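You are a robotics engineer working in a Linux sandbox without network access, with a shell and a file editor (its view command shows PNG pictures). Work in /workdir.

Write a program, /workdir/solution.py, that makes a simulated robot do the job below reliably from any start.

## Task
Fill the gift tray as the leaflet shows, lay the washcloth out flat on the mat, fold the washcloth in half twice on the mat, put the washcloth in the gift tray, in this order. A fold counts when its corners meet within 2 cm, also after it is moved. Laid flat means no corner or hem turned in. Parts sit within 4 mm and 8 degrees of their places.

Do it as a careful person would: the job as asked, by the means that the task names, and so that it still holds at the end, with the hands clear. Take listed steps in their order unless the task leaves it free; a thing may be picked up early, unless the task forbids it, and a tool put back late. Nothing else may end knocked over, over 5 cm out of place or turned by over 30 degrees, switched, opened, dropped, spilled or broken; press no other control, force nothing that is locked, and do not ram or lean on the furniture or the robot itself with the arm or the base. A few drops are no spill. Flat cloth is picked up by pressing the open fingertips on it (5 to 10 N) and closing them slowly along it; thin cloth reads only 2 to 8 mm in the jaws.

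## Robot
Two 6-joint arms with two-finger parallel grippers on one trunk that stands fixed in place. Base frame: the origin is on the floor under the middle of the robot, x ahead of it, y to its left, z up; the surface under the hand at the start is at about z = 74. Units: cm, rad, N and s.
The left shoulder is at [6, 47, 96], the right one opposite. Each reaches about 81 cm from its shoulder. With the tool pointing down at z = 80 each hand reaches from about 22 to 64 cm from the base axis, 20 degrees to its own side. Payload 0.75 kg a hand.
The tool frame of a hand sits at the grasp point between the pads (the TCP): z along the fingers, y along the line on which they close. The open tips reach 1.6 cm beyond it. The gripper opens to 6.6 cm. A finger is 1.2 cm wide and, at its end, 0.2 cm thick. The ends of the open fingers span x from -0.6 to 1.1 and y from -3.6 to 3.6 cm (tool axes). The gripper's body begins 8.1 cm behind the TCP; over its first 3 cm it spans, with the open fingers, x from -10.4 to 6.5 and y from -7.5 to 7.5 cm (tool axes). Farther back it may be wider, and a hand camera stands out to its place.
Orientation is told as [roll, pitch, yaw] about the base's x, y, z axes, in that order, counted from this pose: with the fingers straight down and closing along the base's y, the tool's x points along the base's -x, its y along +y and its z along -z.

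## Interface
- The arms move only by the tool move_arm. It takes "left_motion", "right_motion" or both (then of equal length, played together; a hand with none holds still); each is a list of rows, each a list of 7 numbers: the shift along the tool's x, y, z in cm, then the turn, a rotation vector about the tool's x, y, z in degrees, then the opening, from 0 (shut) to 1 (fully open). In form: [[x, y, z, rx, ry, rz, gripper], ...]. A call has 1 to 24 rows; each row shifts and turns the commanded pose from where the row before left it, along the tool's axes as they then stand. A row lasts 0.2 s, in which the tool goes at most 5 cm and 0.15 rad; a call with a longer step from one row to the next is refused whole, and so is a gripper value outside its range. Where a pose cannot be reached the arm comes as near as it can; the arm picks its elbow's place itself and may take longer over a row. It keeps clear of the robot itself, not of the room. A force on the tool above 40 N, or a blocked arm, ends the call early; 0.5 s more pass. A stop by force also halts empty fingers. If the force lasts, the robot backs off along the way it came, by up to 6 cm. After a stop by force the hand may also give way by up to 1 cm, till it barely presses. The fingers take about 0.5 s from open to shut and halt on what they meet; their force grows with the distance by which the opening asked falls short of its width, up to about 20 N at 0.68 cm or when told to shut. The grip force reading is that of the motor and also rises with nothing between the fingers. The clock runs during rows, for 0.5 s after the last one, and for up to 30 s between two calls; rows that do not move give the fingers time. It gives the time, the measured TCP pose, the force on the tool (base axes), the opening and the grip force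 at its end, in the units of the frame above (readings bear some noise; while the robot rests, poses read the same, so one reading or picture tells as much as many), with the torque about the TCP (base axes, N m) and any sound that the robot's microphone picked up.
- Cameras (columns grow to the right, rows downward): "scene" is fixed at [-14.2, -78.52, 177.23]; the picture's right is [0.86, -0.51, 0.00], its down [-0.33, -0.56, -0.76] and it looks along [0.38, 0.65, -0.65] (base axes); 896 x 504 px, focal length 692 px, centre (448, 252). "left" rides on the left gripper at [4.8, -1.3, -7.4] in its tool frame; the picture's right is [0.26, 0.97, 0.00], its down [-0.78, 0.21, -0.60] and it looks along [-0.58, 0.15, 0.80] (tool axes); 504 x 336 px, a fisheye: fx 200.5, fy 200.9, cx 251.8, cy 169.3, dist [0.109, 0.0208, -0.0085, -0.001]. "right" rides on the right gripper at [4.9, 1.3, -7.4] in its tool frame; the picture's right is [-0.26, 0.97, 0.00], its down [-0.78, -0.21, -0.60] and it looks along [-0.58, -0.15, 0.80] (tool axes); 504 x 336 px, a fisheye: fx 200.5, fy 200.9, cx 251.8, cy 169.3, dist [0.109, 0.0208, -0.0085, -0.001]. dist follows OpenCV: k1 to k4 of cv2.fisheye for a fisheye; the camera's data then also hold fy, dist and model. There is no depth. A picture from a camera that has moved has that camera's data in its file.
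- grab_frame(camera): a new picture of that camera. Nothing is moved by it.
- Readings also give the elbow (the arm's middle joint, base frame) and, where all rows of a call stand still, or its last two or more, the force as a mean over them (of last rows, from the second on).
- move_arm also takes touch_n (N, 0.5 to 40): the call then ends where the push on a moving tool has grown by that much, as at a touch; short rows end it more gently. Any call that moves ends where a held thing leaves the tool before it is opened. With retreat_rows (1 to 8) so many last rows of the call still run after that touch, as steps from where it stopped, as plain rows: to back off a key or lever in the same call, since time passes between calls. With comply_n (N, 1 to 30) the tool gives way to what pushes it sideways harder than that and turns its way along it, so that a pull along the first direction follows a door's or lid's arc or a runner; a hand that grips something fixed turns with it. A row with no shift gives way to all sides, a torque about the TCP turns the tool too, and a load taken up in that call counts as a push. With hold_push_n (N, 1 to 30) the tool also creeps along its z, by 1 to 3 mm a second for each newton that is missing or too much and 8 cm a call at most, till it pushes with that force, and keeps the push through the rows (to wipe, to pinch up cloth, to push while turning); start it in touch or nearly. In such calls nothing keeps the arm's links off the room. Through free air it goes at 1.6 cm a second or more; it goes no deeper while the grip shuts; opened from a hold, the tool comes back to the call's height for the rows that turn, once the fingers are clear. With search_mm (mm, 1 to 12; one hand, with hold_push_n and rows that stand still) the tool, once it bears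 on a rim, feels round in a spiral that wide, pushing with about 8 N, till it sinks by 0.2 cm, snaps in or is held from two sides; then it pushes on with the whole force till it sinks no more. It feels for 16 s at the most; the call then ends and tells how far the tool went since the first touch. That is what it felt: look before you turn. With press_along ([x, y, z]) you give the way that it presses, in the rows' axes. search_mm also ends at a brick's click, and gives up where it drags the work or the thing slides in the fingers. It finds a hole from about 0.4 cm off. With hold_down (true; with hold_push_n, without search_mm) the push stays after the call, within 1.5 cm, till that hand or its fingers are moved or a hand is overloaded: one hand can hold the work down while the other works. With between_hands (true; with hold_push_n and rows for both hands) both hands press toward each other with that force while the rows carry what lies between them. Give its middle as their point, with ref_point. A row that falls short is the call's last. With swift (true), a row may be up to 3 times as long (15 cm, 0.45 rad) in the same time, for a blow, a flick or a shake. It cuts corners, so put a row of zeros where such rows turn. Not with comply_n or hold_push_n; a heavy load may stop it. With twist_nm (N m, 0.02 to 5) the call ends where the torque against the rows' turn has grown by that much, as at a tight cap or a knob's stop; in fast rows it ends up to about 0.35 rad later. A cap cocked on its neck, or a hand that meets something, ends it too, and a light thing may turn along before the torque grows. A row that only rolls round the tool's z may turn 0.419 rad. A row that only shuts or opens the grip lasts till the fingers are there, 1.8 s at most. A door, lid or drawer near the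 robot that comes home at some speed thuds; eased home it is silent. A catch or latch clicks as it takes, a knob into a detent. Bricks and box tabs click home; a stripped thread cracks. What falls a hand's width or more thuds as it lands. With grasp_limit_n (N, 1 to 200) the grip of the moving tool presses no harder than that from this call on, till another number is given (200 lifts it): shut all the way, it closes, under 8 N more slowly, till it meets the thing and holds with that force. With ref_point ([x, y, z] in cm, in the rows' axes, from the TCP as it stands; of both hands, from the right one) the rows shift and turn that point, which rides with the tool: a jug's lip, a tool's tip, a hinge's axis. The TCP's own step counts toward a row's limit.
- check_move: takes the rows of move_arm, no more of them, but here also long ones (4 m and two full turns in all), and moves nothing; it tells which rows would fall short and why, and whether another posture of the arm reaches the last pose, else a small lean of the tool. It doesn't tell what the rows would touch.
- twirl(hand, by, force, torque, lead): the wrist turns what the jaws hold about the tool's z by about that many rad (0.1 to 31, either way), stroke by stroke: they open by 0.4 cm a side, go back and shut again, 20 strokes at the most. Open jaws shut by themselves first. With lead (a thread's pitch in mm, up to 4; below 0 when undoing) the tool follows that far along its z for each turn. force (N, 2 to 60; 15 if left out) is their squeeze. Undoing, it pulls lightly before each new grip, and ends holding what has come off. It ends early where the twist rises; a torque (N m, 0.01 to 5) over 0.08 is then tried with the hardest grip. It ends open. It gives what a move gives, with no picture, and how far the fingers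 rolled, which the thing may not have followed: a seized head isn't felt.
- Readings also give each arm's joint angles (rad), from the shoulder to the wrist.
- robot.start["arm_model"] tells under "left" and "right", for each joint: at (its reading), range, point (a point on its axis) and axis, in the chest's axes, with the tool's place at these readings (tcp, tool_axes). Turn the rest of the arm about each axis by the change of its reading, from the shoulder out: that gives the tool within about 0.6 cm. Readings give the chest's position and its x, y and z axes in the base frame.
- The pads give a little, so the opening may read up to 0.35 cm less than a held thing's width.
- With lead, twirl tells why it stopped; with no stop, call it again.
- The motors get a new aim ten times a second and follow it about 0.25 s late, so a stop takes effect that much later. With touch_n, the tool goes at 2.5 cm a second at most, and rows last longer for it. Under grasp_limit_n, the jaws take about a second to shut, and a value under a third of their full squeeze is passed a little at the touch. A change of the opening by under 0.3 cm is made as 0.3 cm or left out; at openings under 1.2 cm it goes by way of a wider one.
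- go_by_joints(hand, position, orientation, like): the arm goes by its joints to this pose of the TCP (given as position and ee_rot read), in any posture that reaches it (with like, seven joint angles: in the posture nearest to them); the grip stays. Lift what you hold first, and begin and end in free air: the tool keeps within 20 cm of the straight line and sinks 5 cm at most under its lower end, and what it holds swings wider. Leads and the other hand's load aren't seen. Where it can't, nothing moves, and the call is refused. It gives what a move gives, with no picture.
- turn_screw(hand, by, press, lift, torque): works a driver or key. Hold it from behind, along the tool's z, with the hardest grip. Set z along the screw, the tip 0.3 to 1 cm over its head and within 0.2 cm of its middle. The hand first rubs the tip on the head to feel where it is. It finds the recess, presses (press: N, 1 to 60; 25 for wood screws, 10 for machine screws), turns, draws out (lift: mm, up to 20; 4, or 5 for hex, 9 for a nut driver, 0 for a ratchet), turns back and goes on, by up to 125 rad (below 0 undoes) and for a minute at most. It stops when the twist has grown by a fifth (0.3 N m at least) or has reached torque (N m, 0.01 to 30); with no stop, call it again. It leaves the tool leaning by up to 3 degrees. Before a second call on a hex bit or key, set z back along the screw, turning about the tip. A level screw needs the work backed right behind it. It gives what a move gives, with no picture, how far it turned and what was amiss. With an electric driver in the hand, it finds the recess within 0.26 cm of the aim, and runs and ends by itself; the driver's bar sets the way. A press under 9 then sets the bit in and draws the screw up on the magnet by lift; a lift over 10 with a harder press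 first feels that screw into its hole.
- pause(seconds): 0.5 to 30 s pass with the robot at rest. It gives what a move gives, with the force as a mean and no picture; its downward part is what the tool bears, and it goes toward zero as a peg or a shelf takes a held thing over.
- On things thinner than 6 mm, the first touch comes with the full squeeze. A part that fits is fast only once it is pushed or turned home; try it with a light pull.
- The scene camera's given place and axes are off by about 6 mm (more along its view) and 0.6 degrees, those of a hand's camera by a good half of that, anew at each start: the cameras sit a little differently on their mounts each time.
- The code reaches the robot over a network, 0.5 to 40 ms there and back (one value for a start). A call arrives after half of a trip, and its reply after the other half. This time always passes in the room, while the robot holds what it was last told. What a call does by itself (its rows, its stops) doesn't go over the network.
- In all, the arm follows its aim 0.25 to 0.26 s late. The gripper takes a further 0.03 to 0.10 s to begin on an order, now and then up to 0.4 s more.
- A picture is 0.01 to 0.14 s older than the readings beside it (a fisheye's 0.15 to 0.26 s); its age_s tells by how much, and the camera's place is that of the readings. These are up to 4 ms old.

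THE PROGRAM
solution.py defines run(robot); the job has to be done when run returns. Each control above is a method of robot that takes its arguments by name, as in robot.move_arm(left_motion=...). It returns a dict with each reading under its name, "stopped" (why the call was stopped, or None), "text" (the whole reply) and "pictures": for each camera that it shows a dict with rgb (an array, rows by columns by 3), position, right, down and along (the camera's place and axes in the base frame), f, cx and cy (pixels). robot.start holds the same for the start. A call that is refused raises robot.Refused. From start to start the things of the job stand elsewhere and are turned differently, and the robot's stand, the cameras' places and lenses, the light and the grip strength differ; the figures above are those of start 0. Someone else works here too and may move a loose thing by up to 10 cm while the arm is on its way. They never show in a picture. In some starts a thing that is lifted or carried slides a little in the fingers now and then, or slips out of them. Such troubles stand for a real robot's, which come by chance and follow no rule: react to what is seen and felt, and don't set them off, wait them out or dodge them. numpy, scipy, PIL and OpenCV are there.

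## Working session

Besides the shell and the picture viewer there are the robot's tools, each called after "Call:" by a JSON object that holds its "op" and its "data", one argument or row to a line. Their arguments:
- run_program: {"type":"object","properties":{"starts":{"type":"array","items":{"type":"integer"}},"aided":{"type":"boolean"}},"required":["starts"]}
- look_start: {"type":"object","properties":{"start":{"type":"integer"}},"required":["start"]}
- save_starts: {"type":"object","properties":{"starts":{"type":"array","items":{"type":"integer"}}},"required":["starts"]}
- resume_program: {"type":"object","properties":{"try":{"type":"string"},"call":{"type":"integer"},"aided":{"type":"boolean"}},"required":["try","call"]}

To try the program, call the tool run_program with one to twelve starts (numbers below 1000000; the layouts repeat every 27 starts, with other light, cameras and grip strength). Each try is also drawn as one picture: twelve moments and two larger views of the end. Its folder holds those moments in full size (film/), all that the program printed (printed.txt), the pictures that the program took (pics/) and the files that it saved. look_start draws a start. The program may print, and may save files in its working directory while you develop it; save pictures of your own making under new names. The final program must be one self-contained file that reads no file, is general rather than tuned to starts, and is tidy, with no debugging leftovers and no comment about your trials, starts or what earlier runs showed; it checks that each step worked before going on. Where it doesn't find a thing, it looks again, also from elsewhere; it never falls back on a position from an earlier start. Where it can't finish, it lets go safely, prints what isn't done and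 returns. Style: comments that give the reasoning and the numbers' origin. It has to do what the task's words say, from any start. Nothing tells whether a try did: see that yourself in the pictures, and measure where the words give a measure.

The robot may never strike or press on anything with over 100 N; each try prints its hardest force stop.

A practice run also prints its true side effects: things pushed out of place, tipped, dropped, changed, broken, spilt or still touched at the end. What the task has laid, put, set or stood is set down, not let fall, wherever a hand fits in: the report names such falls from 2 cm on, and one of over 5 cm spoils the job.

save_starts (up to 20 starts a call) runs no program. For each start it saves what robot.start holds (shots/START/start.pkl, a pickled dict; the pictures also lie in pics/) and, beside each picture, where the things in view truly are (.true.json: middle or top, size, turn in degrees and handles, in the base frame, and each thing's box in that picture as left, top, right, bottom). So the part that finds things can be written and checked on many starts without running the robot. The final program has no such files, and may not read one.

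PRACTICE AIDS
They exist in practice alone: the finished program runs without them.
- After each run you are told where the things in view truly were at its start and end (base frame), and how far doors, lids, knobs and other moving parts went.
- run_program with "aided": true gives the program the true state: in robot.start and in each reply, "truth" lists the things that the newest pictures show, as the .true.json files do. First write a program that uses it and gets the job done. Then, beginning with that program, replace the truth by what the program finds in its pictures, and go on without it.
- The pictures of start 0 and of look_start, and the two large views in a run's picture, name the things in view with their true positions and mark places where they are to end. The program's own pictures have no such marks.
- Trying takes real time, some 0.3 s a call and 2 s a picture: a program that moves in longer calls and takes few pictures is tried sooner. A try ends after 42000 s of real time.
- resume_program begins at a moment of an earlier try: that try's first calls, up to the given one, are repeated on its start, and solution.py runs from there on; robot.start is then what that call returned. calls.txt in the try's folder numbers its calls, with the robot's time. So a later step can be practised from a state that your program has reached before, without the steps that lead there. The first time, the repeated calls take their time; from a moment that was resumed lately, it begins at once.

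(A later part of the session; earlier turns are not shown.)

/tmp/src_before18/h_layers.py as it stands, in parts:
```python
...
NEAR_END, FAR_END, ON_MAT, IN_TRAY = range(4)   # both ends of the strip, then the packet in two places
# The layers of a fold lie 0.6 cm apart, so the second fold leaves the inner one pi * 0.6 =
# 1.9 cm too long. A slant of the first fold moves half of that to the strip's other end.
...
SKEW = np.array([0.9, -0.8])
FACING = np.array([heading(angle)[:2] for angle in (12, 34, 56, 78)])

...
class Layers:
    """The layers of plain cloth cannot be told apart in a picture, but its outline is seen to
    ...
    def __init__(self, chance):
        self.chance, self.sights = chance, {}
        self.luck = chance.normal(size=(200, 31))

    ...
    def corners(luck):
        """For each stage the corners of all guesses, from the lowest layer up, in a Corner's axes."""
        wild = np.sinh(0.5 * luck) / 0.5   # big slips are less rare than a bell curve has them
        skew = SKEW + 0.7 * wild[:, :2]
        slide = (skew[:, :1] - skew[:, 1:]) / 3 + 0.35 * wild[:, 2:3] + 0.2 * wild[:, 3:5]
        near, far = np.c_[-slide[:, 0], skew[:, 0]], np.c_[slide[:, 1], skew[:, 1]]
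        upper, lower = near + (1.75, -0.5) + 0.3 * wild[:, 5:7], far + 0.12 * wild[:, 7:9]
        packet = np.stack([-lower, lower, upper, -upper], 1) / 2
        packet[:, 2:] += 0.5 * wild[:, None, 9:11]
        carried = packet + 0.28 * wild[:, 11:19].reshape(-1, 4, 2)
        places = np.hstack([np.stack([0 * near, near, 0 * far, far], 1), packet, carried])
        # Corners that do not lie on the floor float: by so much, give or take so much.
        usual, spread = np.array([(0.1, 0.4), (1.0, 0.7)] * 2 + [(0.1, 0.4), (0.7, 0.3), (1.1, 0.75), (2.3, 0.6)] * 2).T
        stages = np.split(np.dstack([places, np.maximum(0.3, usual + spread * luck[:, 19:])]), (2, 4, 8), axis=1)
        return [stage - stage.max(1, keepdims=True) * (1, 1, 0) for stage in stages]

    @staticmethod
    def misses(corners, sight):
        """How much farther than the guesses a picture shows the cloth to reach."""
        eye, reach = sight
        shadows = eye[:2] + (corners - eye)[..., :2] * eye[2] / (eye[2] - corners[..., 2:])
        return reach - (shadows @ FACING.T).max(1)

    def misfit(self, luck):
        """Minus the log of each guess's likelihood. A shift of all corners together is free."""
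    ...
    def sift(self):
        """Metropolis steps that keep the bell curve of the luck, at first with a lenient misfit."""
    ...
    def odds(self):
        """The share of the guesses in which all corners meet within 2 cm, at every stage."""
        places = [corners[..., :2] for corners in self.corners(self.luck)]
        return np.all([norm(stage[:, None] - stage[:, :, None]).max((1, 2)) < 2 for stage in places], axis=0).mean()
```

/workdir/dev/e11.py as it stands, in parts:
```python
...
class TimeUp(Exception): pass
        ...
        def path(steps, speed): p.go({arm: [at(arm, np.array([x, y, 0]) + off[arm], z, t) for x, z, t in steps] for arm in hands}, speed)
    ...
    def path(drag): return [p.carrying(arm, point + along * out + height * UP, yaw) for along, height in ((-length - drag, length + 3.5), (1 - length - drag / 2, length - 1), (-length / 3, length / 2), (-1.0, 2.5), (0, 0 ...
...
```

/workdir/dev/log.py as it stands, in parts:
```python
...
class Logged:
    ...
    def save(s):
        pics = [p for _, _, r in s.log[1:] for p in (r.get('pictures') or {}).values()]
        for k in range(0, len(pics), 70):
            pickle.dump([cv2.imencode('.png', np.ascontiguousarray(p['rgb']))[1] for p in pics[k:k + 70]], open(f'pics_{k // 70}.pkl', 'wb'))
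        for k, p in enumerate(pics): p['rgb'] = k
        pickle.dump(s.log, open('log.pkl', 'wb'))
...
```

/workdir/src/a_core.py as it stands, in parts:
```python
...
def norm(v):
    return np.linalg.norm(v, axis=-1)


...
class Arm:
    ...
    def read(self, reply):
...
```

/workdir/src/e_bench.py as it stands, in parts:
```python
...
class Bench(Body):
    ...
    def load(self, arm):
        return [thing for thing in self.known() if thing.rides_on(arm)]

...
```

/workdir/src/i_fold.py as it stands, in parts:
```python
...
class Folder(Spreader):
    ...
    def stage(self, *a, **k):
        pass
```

```bash
cd /workdir; sed -n 285,600p src/e_bench.py; sed -n 1,50p src/f_tray.py
```

```text
        """Corrects a thing's pose by a close picture; False if it is not about there.
        A held thing is also tried as if it had swivelled in the jaws by so many degrees."""
        if thing.shape is CARD and isinstance(thing.carrier, Thing):
            thing = thing.carrier   # seen from above, a standing card is a mere line
        held = isinstance(thing.carrier, Arm)
        spread, axes = (HELD, view.tool) if held else (ASKEW if 5 < lean_of(thing.pose) < 85 else RESTING, None)
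        reaches = (5.0, 11.0, 25.0)
        if thing.shape is TRAY:
            # From close by its pale, parallel edges are mistaken for one another, and
            # the pictures that found it are better. This one only confirms them.
            spread, reaches = np.array(RESTING) / 25, (3.5,)
        fits = []
        while len(fits) < len(reaches) and not any(fit[1] > 0.75 for fit in fits):
            fits.append(fit_shape(thing.shape, thing.pose, [view], self.known(thing), reaches[len(fits)], spread, axes))
        M, share, count = max(fits, key=lambda fit: fit[1])
        for swivel in swivels:
            guess = view.tool @ pose(R=rot([0, np.radians(swivel), 0])) @ thing.offset
            fit = fit_shape(thing.shape, guess, [view], self.known(thing), 14.0, spread, axes)
            if fit[1] > share + 0.08:
                M, share, count = fit
        say("refit", thing.name, "held" * held, to_six(inv(thing.pose) @ M) * [1, 1, 1, 57, 57, 57], round(share, 2), count)
        if share < LEAST_SHARE.get(thing.shape, 0.45) or count < 20:
            return False
        if thing.shape is INSERT and thing.seated:
            # The insert is a close fit in the tray and far easier to see, so it places both.
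            tray = M @ inv(BAY)
            thing.carrier.settle(upright(*tray[:2, 3], M[2, 3] - TRAY_FLOOR, yaw_of(tray)), None)
        else:
            thing.settle(M, thing.carrier)
        return True

    # ---- taking and setting down

    def riders(self, thing):
        return [other for other in self.known() if other.rides_on(thing)]

    def top(self, thing):
        return max(other.points[:, 2].max() for other in [thing] + self.riders(thing))

    def best_grip(self, arm, thing, *places):
        """The cheapest grip that suits all the places, or None. Leaning costs, and so
        does a wrist near the end of its roll, which leaves no room to correct."""
        points, best = self.obstacles(thing, *self.riders(thing)), None
        for grip in grips(thing.shape, places):
            tools = [place @ grip.tool for place in places]
            if best and grip.cost >= best.cost:
                break
            if not all(arm.can(M, backed(M, 4)) for M in tools):
                continue
            if any(self.clashes(M, hand_solids(grip.opening if M is tools[0] else grip.width + 0.8, 0.1), points)
                   for M in tools):
                continue
            roll = max(abs(arm.solve(M)[5]) for M in tools)
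            grip.cost += roll / 10 + 10 * max(0.0, roll - 2.7)
            if not best or grip.cost < best.cost:
                best = grip
        return best

    def check_hold(self, arm):
        """Raises Lost if the thing in a hand has slipped out: the jaws have closed."""
        for thing in self.load(arm):
            if thing.carrier is arm and arm.width < 0.5 * thing.held_width:
                thing.settle(thing.pose, None)
                raise Lost(f"the {thing.name} slipped out of the {arm.name} hand")

    def close_on(self, arm, thing, grip, limit=200):
        """Brings the jaws round a thing and shuts them. Returns the tool's target."""
        depth = self.top(thing) - apply(thing.pose @ grip.tool, TIPS)[2]
        self.travel(arm, arm.leaning(backed(thing.pose @ grip.tool, depth + 2.5)), grip.opening)
        # The last look comes as late as it can, for the thing may have been moved.
        if not self.refit(thing, self.look(arm)):
            raise Lost(f"the {thing.name} is no longer where it was")
        target = thing.pose @ grip.tool
        self.move(arm, backed(target, depth + 0.7), speed=10)
        self.creep(arm, backed(target, depth + 0.5), TIPS, 0.15, 2)
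        self.move(arm, target, speed=3, free=False, touch_n=20)
        say("take", thing.name, apply(inv(target), apply(arm.tool, TIPS)) - TIPS, arm.force)
        if (inv(target) @ arm.tool)[2, 3] > -0.6:
            self.grip(arm, 0, limit)
            say("width", arm.width, arm.squeeze)
            # The pads give by up to 0.35 cm.
            if max(grip.width - 0.5, grip.width / 3) < arm.width < grip.width + 0.25:
                return target
            self.grip(arm, grip.opening)
        self.move(arm, backed(target, depth + 2.0), speed=10)
        raise Lost(f"the {arm.name} hand missed the {thing.name}")

    def take(self, arm, thing, goal):
        """Grips a thing so that it can be set down at the goal, and lifts it clear."""
        grip = self.best_grip(arm, thing, thing.pose, goal)
        if grip is None:
            raise Lost(f"the {arm.name} hand has no grip on the {thing.name}")
        target = self.close_on(arm, thing, grip)
        # A thing that stands in a seat must leave it straight up.
        lift = 2.4 if thing.carrier in (self.things[REST], self.things[INSERT]) else 1.5
        # Closing centres the thing between the pads, and squares it to them.
        slide = (inv(arm.tool) @ target)[:3, 3] * (1, 0, 1)
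        thing.settle(arm.tool @ pose(slide) @ inv(grip.tool), arm)
        thing.held_width = arm.width
        self.move(arm, raised(target, lift), speed=8)

    def let_go(self, arm, thing, carrier):
        """Opens the jaws by no more than neighbours allow, and backs off."""
        thing.settle(thing.pose, carrier)
        self.grip(arm, min(arm.width + 1.4, FULL_OPEN))
        self.move(arm, arm.leaning(backed(arm.tool, self.top(thing) - apply(arm.tool, TIPS)[2] + 2.5)), speed=12)

    def hover(self, arm, thing, goal):
        """Carries a thing to a pose and sees how it now sits in the jaws."""
        self.travel(arm, goal @ inv(thing.offset), speed=18)
        view = self.look(arm)
        self.check_hold(arm)
        self.refit(thing, view)
        return view

    def set_down(self, arm, thing, goal):
        self.hover(arm, thing, raised(goal, 1.5))
        self.move(arm, raised(goal, -0.25) @ inv(thing.offset), speed=6, free=False)
        say("set down", thing.name, to_six(inv(goal) @ thing.pose), arm.force)
        self.let_go(arm, thing, None)
        thing.settle(shifted(goal, (thing.pose - goal)[:3, 3] * (1, 1, 0)), None)

    def lookout(self, arm, thing, host, mouth):
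        """A place near a seat's mouth from where the held thing leaves edges of the
        host in view, both lengthwise and across. Near and low places are preferred."""
        solids, points = self.solids(arm, arm.width, 0.6), self.obstacles(thing)
        stand_in, choices = Thing(thing.shape), [(0.0, (0, 0, 7))]
        for offset in itertools.product((0, -5, 5), (4, -4, 10), (2.5, 7)):
            stand_in.settle(mouth @ pose(offset), None)
            M = stand_in.pose @ inv(thing.offset)
            if arm.can(M) and not self.clashes(M, solids, points):
                edges = visible_edges(host.shape, host.pose, arm.view.moved_to(M), self.known(host, thing) + [stand_in])
                shown = min(45, *np.abs(edges[:, 3:5]).sum(0))
                choices.append((shown - norm(offset) / 2 - 2 * offset[2], offset))
        return mouth @ pose(max(choices)[1])

    def entries(self, arm, thing, host, mouth):
        """The sweeps that the arm can make without touching the parts nearby. It
        strays most along its reach, so those that go that way come first."""
        inward = host.pose[:3, :3].T @ heading(arm.azimuth(mouth[:3, 3]) + 180) * (1, 1, 0)
        solids, points, found = hand_solids(arm.width, 0.15), self.obstacles(thing), []
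        for turn in (0, 180, 90, 270):
            way = spin(turn) @ inward
            if thing.shape is INSERT:
                way[1] = 1.0   # toward the end wall, not the small stops
            entry = Entry(thing.shape, way, thing.shape is not INSERT or thing.sweeps % 2 == 0)
            tools = [mouth @ M @ inv(thing.offset) for M in (entry.at(entry.start, 1.0), entry.at(0.4 * entry.way, -0.5))]
            if arm.can(*tools) and not any(self.clashes(M, solids, points) for M in tools):
                found.append(entry)
        return found

    def sweep(self, arm, thing, mouth, entry, depth):
        """Works a held part into its seat; True if it went all the way down."""
        def go(place, z, shares, speed=1.5):
            self.move(arm, mouth @ entry.at(place, z, shares) @ inv(thing.offset), speed=speed, free=False)
            say("sweep", np.r_[place[:2], z], to_six(inv(mouth) @ thing.pose) * [1, 1, 1, 57, 57, 57], arm.force)
            return (inv(mouth) @ thing.pose)[:3, 3]

        above = mouth @ entry.at(entry.start, entry.clearance + 0.5) @ inv(thing.offset)
        self.travel(arm, raised(above, 0.7), speed=12)
        self.move(arm, above, speed=4)
        self.creep(arm, above, thing.offset[:3, 3], 0.15, 2)
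        say("way", entry.way)
        # The arm gives by 1 cm to 8 N, and a part that hangs by one end swivels in the jaws
        # from 5 N on. So the aim lies only 3 mm below the part, and runs ahead of it
        # till friction is overcome.
        aim, shares = entry.start, (1, 1)
        foot = go(aim, entry.landing - 0.3, shares, 2)
        rim = max(0.0, foot[2] - entry.landing)
        for leg in entry.legs:
            if leg is not entry.legs[0]:
                foot = go(aim + 0.2 * entry.legs[0], rim + entry.between[0] - 0.25, entry.between[1])
                aim, shares = foot + 0.1 * entry.legs[0], entry.last_shares
            for lead in (0.3, 0.7, 1.1):
                aim = aim + leg * (ENTRY_PAST + lead - aim @ leg)
                foot = go(aim, max(foot[2] - 0.25, -0.7), shares)
                if foot @ leg > ENTRY_PAST - 0.05:
                    break
        # It keeps pushing on, tilted, till the high side is well below the rim.
        for z in (0.55, 0.85):
            aim = aim + 0.25 * entry.push
            foot = go(aim, rim - entry.dip - z, shares)
            if foot[2] < rim - entry.dip - 0.25:
                foot = go(foot, min(foot[2] - 0.3, -1.1), (0, 0), 2)
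                return go(foot, -depth - 0.4, (0, 0), 3)[2] < rim + 0.45 - depth
        return False

    def tap(self, arm, card, mouth):
        """Pictures do not tell how far the card stands out of the jaws, and it slides under a
        push. So it is touched down on the wood between its slot and the soap's pocket."""
        place = mouth @ pose((0, -0.82, 0))
        self.travel(arm, raised(place, 1.2) @ inv(card.offset), speed=12)
        self.move(arm, raised(place, -0.45) @ inv(card.offset), speed=3, free=False)
        say("tap", to_six(inv(place) @ card.pose) * [1, 1, 1, 57, 57, 57], arm.force)
        card.settle(raised(card.pose, (mouth - card.pose)[2, 3]), arm)

    def fit_in(self, arm, thing, host, seat, depth, tries):
        """Puts a held thing into its seat (a pose in the host), so deep below a rim.
        False if it would not go in; it is then still held."""
        def mouth():
            return host.pose @ raised(seat, depth)

        for _ in range(tries):
            view = self.hover(arm, thing, self.lookout(arm, thing, host, mouth()))
            if not self.refit(host, view):
                self.find(self.things[TRAY])
                self.refit(host, self.hover(arm, thing, self.lookout(arm, thing, host, mouth())))
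            entries = self.entries(arm, thing, host, mouth())
            if not entries:
                break
            if thing.shape is CARD:
                self.tap(arm, thing, mouth())
            # Each try takes another way; the insert takes each in both orders of its legs.
            entry = entries[thing.sweeps // (2 if thing.shape is INSERT else 1) % len(entries)]
            thing.sweeps += 1
            if self.sweep(arm, thing, mouth(), entry, depth):
                # The tray has come along: the seat is where the part is.
                tray = self.things[TRAY]
                tray.settle(shifted(tray.pose, (thing.pose - host.pose @ seat)[:3, 3] * (1, 1, 0)), None)
                self.let_go(arm, thing, host)
                thing.settle(host.pose @ seat, host)
                return True
            # It may have swivelled, so it comes out with room to spare and is looked at.
            height = mouth()[2, 3] + 1.0 + thing.shape.size[0] / 10 - thing.pose[2, 3]
            self.move(arm, arm.leaning(raised(arm.tool, height)), speed=6)
            self.refit(thing, self.look(arm), (-10, 10, -20, 20, -30, 30))
        return False

    def persist(self, thing, step, tries=8):
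        """Runs a step on a thing; after a failed grasp it finds the thing and starts over."""
        for _ in range(tries):
            try:
                return step()
            except MISHAPS as reason:
                say("LOST", reason)
                # Jaws that have shut over a pocket would grip it from inside as they open.
                for arm in self.arms:
                    if not self.busy(arm):
                        self.rise(arm)
                # It may have been moved along with what it stands in.
                tray, rest = self.things[TRAY], self.things[REST]
                if thing.rides_on(tray):
                    self.find(tray)
                sought = rest if thing.rides_on(rest) else thing
                if not isinstance(sought.carrier, Arm):
                    views = self.find(sought, fallen=True)
                    # What has fallen may have knocked the gifts over.
                    for gift in self.known(sought, *(self.things[shape] for shape in (TRAY, INSERT, REST, CARD))):
                        if gift.carrier in (tray, None) and norm(gift.middle - sought.middle) < 18:
                            self.spot(gift, views, self.around(gift.middle), fallen=True)
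        raise Trouble(f"the {thing.name} could not be handled")


# ---------------------------------------------------------------------------
# Filling the tray
# ---------------------------------------------------------------------------

GIFTS = (SOAP, CANDLE, BOTTLE, BALM)
CLOTH_PLACE = np.array([0.0, -3.3, TRAY_FLOOR])   # the middle of the tray's free part


class Packer(Bench):
    """Steps 1 to 5 of the leaflet."""

    def take_stock(self, views):
        """Finds all the rigid things, and the room that the cloth takes."""
        views = self.survey() + views
        low, high = self.area()
        tray, rest, card = (self.things[shape] for shape in (TRAY, REST, CARD))
        for shape in (TRAY, INSERT) + GIFTS:
            if not self.spot(self.things[shape], views, (low, high)):
                # From afar a bright picture may wash a gift out against the tray's floor.
                self.find(self.things[shape], apply(tray.pose, [(0, -5, 0), (0, 5, 0)]) if shape in GIFTS else ())
        # The tray looks the same from both ends, but the gifts leave the insert's bay free.
        if np.mean([apply(inv(tray.pose), self.things[shape].middle)[1] for shape in GIFTS]) > 0:
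            places = {shape: self.things[shape].pose for shape in GIFTS}
            tray.settle(tray.pose @ upright(0, 0, 0, 180), None)
            for shape, place in places.items():
                self.things[shape].settle(place, self.things[shape].carrier)
        for shape in GIFTS:
            self.face(self.things[shape], yaw_of(tray.pose))
        # The rest is of the tray's wood, so it is sought beside the tray.
        if not self.spot(rest, views, ((low[0], tray.points[:, 1].max() + 2), high)):
            self.find(rest)
        # The card stands 0.8 cm above the rest's foot, with its print (its -y) to the front.
        self.face(rest, -90)
        card.settle(rest.pose @ pose((0, 0, 0.8)), rest)
        self.cloth_points = cloth_hull(views, (low, high))

    @staticmethod
    def face(thing, yaw):
        """Of the turns of a standing thing that look alike, takes the nearest to a yaw."""
        if thing.pose[2, 2] > 0.9:
            change = yaw - yaw_of(thing.pose)
            turn = change - (wrap(change, thing.shape.period) if thing.shape.period else 0)
            thing.settle(thing.pose @ upright(0, 0, 0, turn), thing.carrier)

    def tray_shift(self):
        """The least shift that takes the tray off the mat, leaves a hand room between the mat
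        and the gifts, and brings all that is to be done in the tray within easy reach, but
        takes it no nearer to the leaflet behind the mat."""
```

```bash
cd /workdir; cat dev/t_mc18.py; echo ------; cat dev/t_lmc.py; echo -----; cat dev/t_g5.py; echo ----; cat dev/t_carry.py; ls; ls runs 2>/dev/null | tail -3
```

```text
import numpy as np, itertools
r=np.random.default_rng(0); N=20000
def W(*s): return np.sinh(0.5*r.normal(size=(N,*s)))/0.5/1.14
def gap(P): return np.linalg.norm(P[:,:,None]-P[:,None],axis=-1).max((1,2))
def sim(a,b,my,cs=1.0,mx=0):
    c=0.3*W(); aw=a+c+0.28*W(); bw=b+c+0.3*W(); s=0.2+0.3*(aw-bw)+0.17*W()
    near=np.c_[-(s+.15+.19*W()),aw]; far=np.c_[s-.15+.19*W(),bw]
    up=near+(1.75,-.25)+(.27,.22)*W(2); lo=far+(0,.12)+(.08,.18)*W(2); mid=(mx,my)+(.4,.27)*W(2)
    P=np.stack([-lo/2,lo/2,mid+up/2,mid-up/2],1)
    Q=P+np.array([(0,-.5),(0,-.15),(0,.1),(0,.5)])+cs*np.array([(.25,.45),(.3,.4),(.2,.2),(.2,.2)])*W(4,2)
    g,h=gap(P),gap(Q); return (g<2).mean(),(h<2).mean(),((g<2)&(h<2)).mean(),np.median(h)
for cs in (1,0.5):
  res=sorted([(sim(a,b,my,cs)[2],a,b,my) for a in (.3,.6,.9) for b in (-1.3,-1,-.7,-.4) for my in (-.7,-.5,-.3,0)])[::-1]
  for x in res[:4]: print(cs,x[1:],np.round(sim(*x[1:],cs),2))
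print(np.round(sim(.75,-.65,-.3),2))
------
exec(open('/workdir/dev/rd.py').read())
src=open('/workdir/dev/layers.py').read()
import warnings; warnings.simplefilter('ignore')
name,n,ang,sig=sys.argv[1],int(sys.argv[2]),eval(sys.argv[3]),float(sys.argv[4])
src=src.replace('(20, 37, 53, 70)',repr(ang)).replace('0.09 **',f'{sig} **').replace('size=(300, 31)','size=(100, 31)').replace('[0.85, -0.65]','[1.1, -1.0]').replace('(0.45, 0.7)','(0.25, 0.25)').replace('0.3 * wild[:, 2:3]','0.15 * wild[:, 2:3]').replace('sinh(0.6 * luck) / 0.6','sinh(0.4 * luck) / 0.4')
exec(src)
ch=np.random.default_rng(1)
SETS={'a':[(0,0,20),(-17,-4,20),(-4,-17,20),(11,11,20)],
      'b':[(0,0,18),(-20,-20,14),(-11,-11,14),(8,8,14),(17,17,14)],
      'c':[(0,0,18),(-24,-6,14),(-6,-24,14),(-9,-9,14),(14,14,14)],
      'd':[(0,0,18),(-20,-20,14),(-13,-13,14),(-7,-7,14),(7,7,14),(17,17,14),(14,-14,14),(-14,14,14)]}
S=SETS[name]; T=np.random.default_rng(5).normal(size=(n,31)); out=[]; t0=time.time()
for k in range(n):
    true=Layers.corners(T[k:k+1]); L=Layers(ch); row=[]
    for st in (2,3):
        t=ch.normal(0,0.1,2); sights=[]
        for e in S:
            eye=np.array(e,float); f=norm(eye)/20; r=-Layers.misses(true[st],(eye,0))[0]+FACING@(t+ch.normal(0,0.06*f,2))+ch.normal(0,0.05*f,len(FACING)); sights.append((eye,r))
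        m=L.add(st,sights); g=np.maximum(L.gaps(2),L.gaps(3)); row+=[(g<2).mean(),np.median(g)]
    G=max(cdist(true[s][0,:,:2],true[s][0,:,:2]).max() for s in(2,3)); c=L.corners(L.luck)[3]; e=c.mean(0)-true[3][0]; e[:,:2]-=e[:,:2].mean(0); out.append(row+[G,m]+list(e.ravel()))
out=np.array(out); ok=out[:,4]<2
print(sys.argv[1:],'time %.1f'%((time.time()-t0)/n),'base',ok.mean(),'final err %.2f'%(out[:,3]-out[:,4]).std(),'prior sd %.2f'%out[:,4].std(),'misfit',np.percentile(out[:,5],[50,90]),'corner err',out[:,6:].std(0))
for c,nm in((0,'mat'),(2,'tray')): print('  ',nm,[f'{th}: acc {(out[:,c]>th).mean():.2f} ok {ok[out[:,c]>th].mean():.2f}' for th in(0.5,0.7,0.8,0.9)])
-----
import sys; sys.path.insert(0,'/workdir/dev')
from rd import *
def f(v): return '('+','.join(f'{x:5.2f}' for x in v)+')'
def gap(C): return cdist(C[:,:2],C[:,:2]).max()
rows=[]
for run in runs(*[a for a in sys.argv[1:] if a[0]!='-']):
    log=rd(run)
    for n,k,r in log:
        if n!='note' or k['tag']!='state': continue
        nm=k['name']
        if nm=='plan': plan=k
        if nm=='hreleased': hs=k['C'][k['order']][:,2]-74.2
        if nm=='before':
            C=k['C'][k['order']]; way,out=k['d'],-k['h']; A=np.c_[way,out,UP]
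            a,b=(C[3]-C[0])@A,(C[2]-C[1])@A
        if nm=='lifted': w=k['w']
        if nm=='goal': C=k['C'][k['order']]; b2=(C[2]-C[1])@A; goal=k['goal']
        if nm=='down': tip=k['tip']; lean=k['lean']
        if nm in('released','cdone'):
            C=k['C'][k['order']]; P=(C-np.r_[(C[1,:2]+C[2,:2])/2,74.2])@A
            lower=P[2]-P[1]; upper=P[3]-P[0]; mid=(P[3]+P[0])/2
            if nm=='released':
                print(run[-3:],f"V{plan['first']} i{plan['inset']} w{w:.2f} l{lean:2d} a",f(a[:2]),'b',f(b[:2]),'h',f(hs),'| low-b',f(lower[:2]-b[:2]),'up-a',f(upper[:2]-a[:2]*(-1,1)),'mid',f(mid[:2]),'h',f(P[[1,2,3,0],2]),f'{gap(C):.2f}')
                P0=P
            else: print('     carry',plan['carry'],' '.join(f(p) for p in (P-P0)[[1,2,3,0]]),f'{gap(C):.2f}')
----
import sys; sys.path.insert(0,'/workdir/dev')
from rd import *
def f(v): return '('+','.join(f'{x:5.2f}' for x in v)+')'
def gap(C): return cdist(C[:,:2],C[:,:2]).max()
def modes(P): return np.r_[(P[1]-P[0])[:2],(P[2]-P[3])[:2],(P[2]+P[3]-P[0]-P[1])[:2]/2]
for run in runs(*[a for a in sys.argv[1:] if a[0]!='-']):
    log=rd(run); S={}
    for n,k,r in log:
        if n!='note' or k['tag']!='state': continue
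        nm=k['name']; S[nm]=k
        if nm=='cdone':
            b=S['before']; way,out=b['d'],-b['h']; A=np.c_[way,out,UP]; o=np.array(b['order'])[[1,2,3,0]]
            k0=S['cbefore']; turn=wrap(bearing(k['C'].mean(0)-k['centre'])-bearing(k0['C'].mean(0)-k0['centre']))
            m0=modes(k0['C'][o]@A); m1=modes(k['C'][o]@(spin(turn)@A)); d=m1-m0
            print(run[-3:],f"w{S['cshut']['w']:.2f} turn{turn:5.0f} {gap(k0['C']):.2f}->{gap(k['C']):.2f} before",*[f(v) for v in m0.reshape(3,2)],'change',*[f(v) for v in d.reshape(3,2)])
dev
pics
runs
shots
solution.py
src
src_024
start0
028_start396
028_start398
028_start404
```

```bash
cd /workdir; python3 - <<'E'
import re
s=open('src/h_layers.py').read()
old=s[s.index('# The layers of a fold lie 0.6'):s.index('FACING =')]
new='''# The layers of a fold lie 0.55 cm apart, so the second fold leaves the inner one pi * 0.55 =
# 1.75 cm too long. A slant of the first fold moves a part of that to the strip's other end.
# For that the upper layer stands out by this much at the near end, and short at the far one.
SURPLUS, SKEW = 1.75, np.array([0.7, -0.65])
'''
s=s.replace(old,new)
old=s[s.index('        wild = np.sinh'):s.index('        return [stage - stage.max')]
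new='''        wild = np.sinh(0.5 * luck) / 0.5   # big slips are less rare than a bell curve has them
        # The means and spreads are measured ones, in cm. The first fold is off at each end
        # across the strip (skew) and along it (slide), partly at both ends alike.
        skew = SKEW + 0.3 * (wild[:, :1] + wild[:, 1:3])
        slide = 0.3 * (skew[:, :1] - skew[:, 1:]) + (0.35, 0.05) + 0.18 * (wild[:, 3:4] + wild[:, 4:6])
        near, far = np.c_[-slide[:, 0], skew[:, 0]], np.c_[slide[:, 1], skew[:, 1]]
        # The second fold lays the near pair of corners on the far pair.
        upper = near + (SURPLUS, -0.25) + (0.27, 0.22) * wild[:, 6:8]
        lower = far + (0.0, 0.12) + (0.08, 0.18) * wild[:, 8:10]
        packet = np.stack([-lower, lower, upper, -upper], 1) / 2
        packet[:, 2:] += (0.0, -0.3) + (0.4, 0.27) * wild[:, None, 10:12]
        # Carrying shears the layers a little, and the lowest ones are held least well.
        carried = packet + np.outer((-0.5, -0.15, 0.1, 0.5), (0, 1))
        carried += ((0.3, 0.5), (0.3, 0.4), (0.2, 0.2), (0.2, 0.2)) * wild[:, 12:20].reshape(-1, 4, 2)
        places = np.hstack([np.stack([0 * near, near, 0 * far, far], 1), packet, carried])
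        # Corners float above the floor: by so much, give or take so much.
        usual, spread = np.array([(0.35, 0.2), (1.05, 0.5)] * 2 + [(0.3, 0.12), (0.8, 0.25), (1.7, 0.4), (2.55, 0.4)] * 2).T
        stages = np.split(np.dstack([places, np.maximum(0.2, usual + spread * wild[:, 20:])]), (2, 4, 8), axis=1)
'''
s=s.replace(old,new).replace('size=(200, 31)','size=(200, 32)')
open('src/h_layers.py','w').write(s)
E
cat > dev/t_roc.py <<'E'
"""MC of the estimator: draws truths from (widened) priors, simulates sights, prints ROC."""
import sys,time; sys.path.insert(0,'/workdir')
import numpy as np
exec(open('/workdir/src/a_core.py').read()); exec(open('/workdir/src/h_layers.py').read())
n,wide,seed=int(sys.argv[1]),float(sys.argv[2]),int(sys.argv[3])
ch=np.random.default_rng(seed); T=wide*ch.normal(size=(n,32)); out=[]; t0=time.time()
STRIP=[(0,0,18),(0,-16,14),(0,14,14)]; PK=[(0,0,18)]+[(o,o,14) for o in(-11,-20,8,17)]
for k in range(n):
    true=Layers.corners(T[k:k+1]); L=Layers(ch); row=[]
    for st in range(4):
        t=ch.normal(0,0.1,2); sights=[]
        for e in (STRIP if st<2 else PK):
            eye=np.array(e,float); f=norm(eye)/20
            sights.append((eye,-Layers.misses(true[st],(eye,0))[0]+FACING@(t+ch.normal(0,0.08*f,2))+ch.normal(0,0.05*f,len(FACING))))
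        L.sights[st]=sights
        if st: L.sift(); row.append(L.odds())
    g=[cdist(true[s][0,:,:2],true[s][0,:,:2]).max() for s in range(4)]
    out.append(row+g+[np.median(L.misfit(L.luck))])
np.save(f'/tmp/roc_{wide}_{seed}.npy',out); print((time.time()-t0)/n)
E
(python3 dev/t_roc.py 120 1.15 1 & python3 dev/t_roc.py 120 1.15 2; wait)
cat > dev/t_roc2.py <<'E'
import numpy as np,glob,sys
o=np.vstack([np.load(f) for f in glob.glob(f'/tmp/roc_{sys.argv[1]}_*.npy')]); ok=o[:,3:7].max(1)<2
print(len(o),'base',ok.mean().round(2),'per stage',(o[:,3:7]<2).mean(0).round(2),'misfit',np.percentile(o[:,7],[50,90,99]).round(1))
for c,nm in enumerate(('strip','mat','tray')): print(nm,[f'{th}: acc {(o[:,c]>th).mean():.2f} ok {ok[o[:,c]>th].mean():.2f}' for th in(0.2,0.35,0.5,0.6,0.7,0.8,0.9)])
E
python3 dev/t_roc2.py 1.15
```

```text
Still running in the background as job /tmp/bash_jobs.1000/4be45549f208 (pid 4241).
```

```bash
cd /workdir; wc -l src/*.py; grep -n "def calibrate" -A75 src/*.py | cut -d- -f3- | head -120; grep -n "class Thing" -A45 src/d_things.py | cut -d- -f2-
```

```text
   445 src/a_core.py
   338 src/b_view.py
    97 src/c_shapes.py
   202 src/d_things.py
   535 src/e_bench.py
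   314 src/f_tray.py
   110 src/g_outline.py
   114 src/h_layers.py
   341 src/h_spread.py
   271 src/i_fold.py
   132 src/j_job.py
  2899 total
src/b_view.py:304:def calibrate(body):
    """Looks at the mat from varied postures; returns its pose and the pictures."""
    # (x, distance to the side, z, yaw toward the middle, tilt, lean sideways):
    # between them they move every joint. The hands stay 30 cm apart. The last
    # three serve only where glare or things on the mat spoilt earlier pictures.
    postures = [(30, 22, 106, 15, 15, 0), (27, 16, 92, 40, 5, 20), (42, 16, 91, 110, 30, -15),
                (44, 30, 100, 130, 0, 0), (34, 32, 102, 70, 10, -15), (30, 26, 104, 20, 20, 10),
                (38, 17, 98, 60, 20, 0), (28, 18, 98, -10, 10, -10), (44, 18, 100, 150, 15, 10)]
    sightings, views, mat = [], [], None
    for x, aside, z, yaw, tilt, lean in postures:
        middle = 0.0 if mat is None else np.clip(mat[1, 3], -12, 12)
        paths = {}
        for arm in body.arms:
            M = arm.reaching((x, middle + arm.side * aside, z), -arm.side * yaw, tilt)
            roll = rot(np.radians(arm.side * lean) * heading(arm.azimuth(M[:3, 3])))
            paths[arm] = [pose(M[:3, 3], roll @ M[:3, :3])]
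        body.move_both(paths)
        for arm in body.arms:
            views.append(body.look(arm))
            sighting = sight_mat(views[-1], mat)
            if sighting is not None:
                sightings.append(sighting)
                mat, misses = adjust(body.arms, sightings, views[-1].camera @ sighting[2] if mat is None else mat)
                if misses.max() > 8:
                    del sightings[misses.argmax()]
                    mat, _ = adjust(body.arms, sightings, mat)
        fewest = min(sum(sighting[0] is arm for sighting in sightings) for arm in body.arms)
        if fewest >= 6:
            break
    if fewest < 3:
        raise Trouble("the mat was not seen well enough to calibrate the arms")
    for view in views:
        view.tool = view.arm.true(view.q)
        view.camera = view.tool @ view.arm.mount()
    return mat, views
7:class Thing:
    """A shape and its pose, which rides with its carrier: a thing, a hand or None."""

    def __init__(self, shape):
        self.shape, self.name = shape, shape.name
        self.carrier = self.offset = self.held_width = None
        self.seated, self.sweeps = False, 0

    def settle(self, M, carrier):
        self.carrier, self.offset = carrier, M if carrier is None else inv(carrier.pose) @ M

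    def rides_on(self, carrier):
        return self.carrier is carrier or (isinstance(self.carrier, Thing) and self.carrier.rides_on(carrier))

    @property
    def pose(self):
        return self.offset if self.carrier is None else self.carrier.pose @ self.offset

    @property
    def middle(self):
        return apply(self.pose, self.shape.middle)

    @property
    def points(self):
        return apply(self.pose, self.shape.points)


def lean_of(M):
    """Degrees between a pose's z and the vertical."""
    return np.degrees(np.arccos(min(1.0, abs(M[2, 2]))))


def level_grid(low, high, step, z):
    xs, ys = (np.arange(a, b + step / 2, step) for a, b in zip(low, high))
    return np.stack([*np.meshgrid(xs, ys, indexing="ij"), np.full((len(xs), len(ys)), z)], -1)


def votes(view, colour):
    """For a colour 1, for the bare ground -1, and less against for what may hide it."""
    ground = view.mask("table") | view.mask("mat")
    return np.select([view.mask(colour), ground, view.clear], [1.0, -1.0, -0.4], 0.0)


def candidates(shape, views, area):
    """The likeliest places in an area: spots of the thing's colour and size."""
    found = []
```

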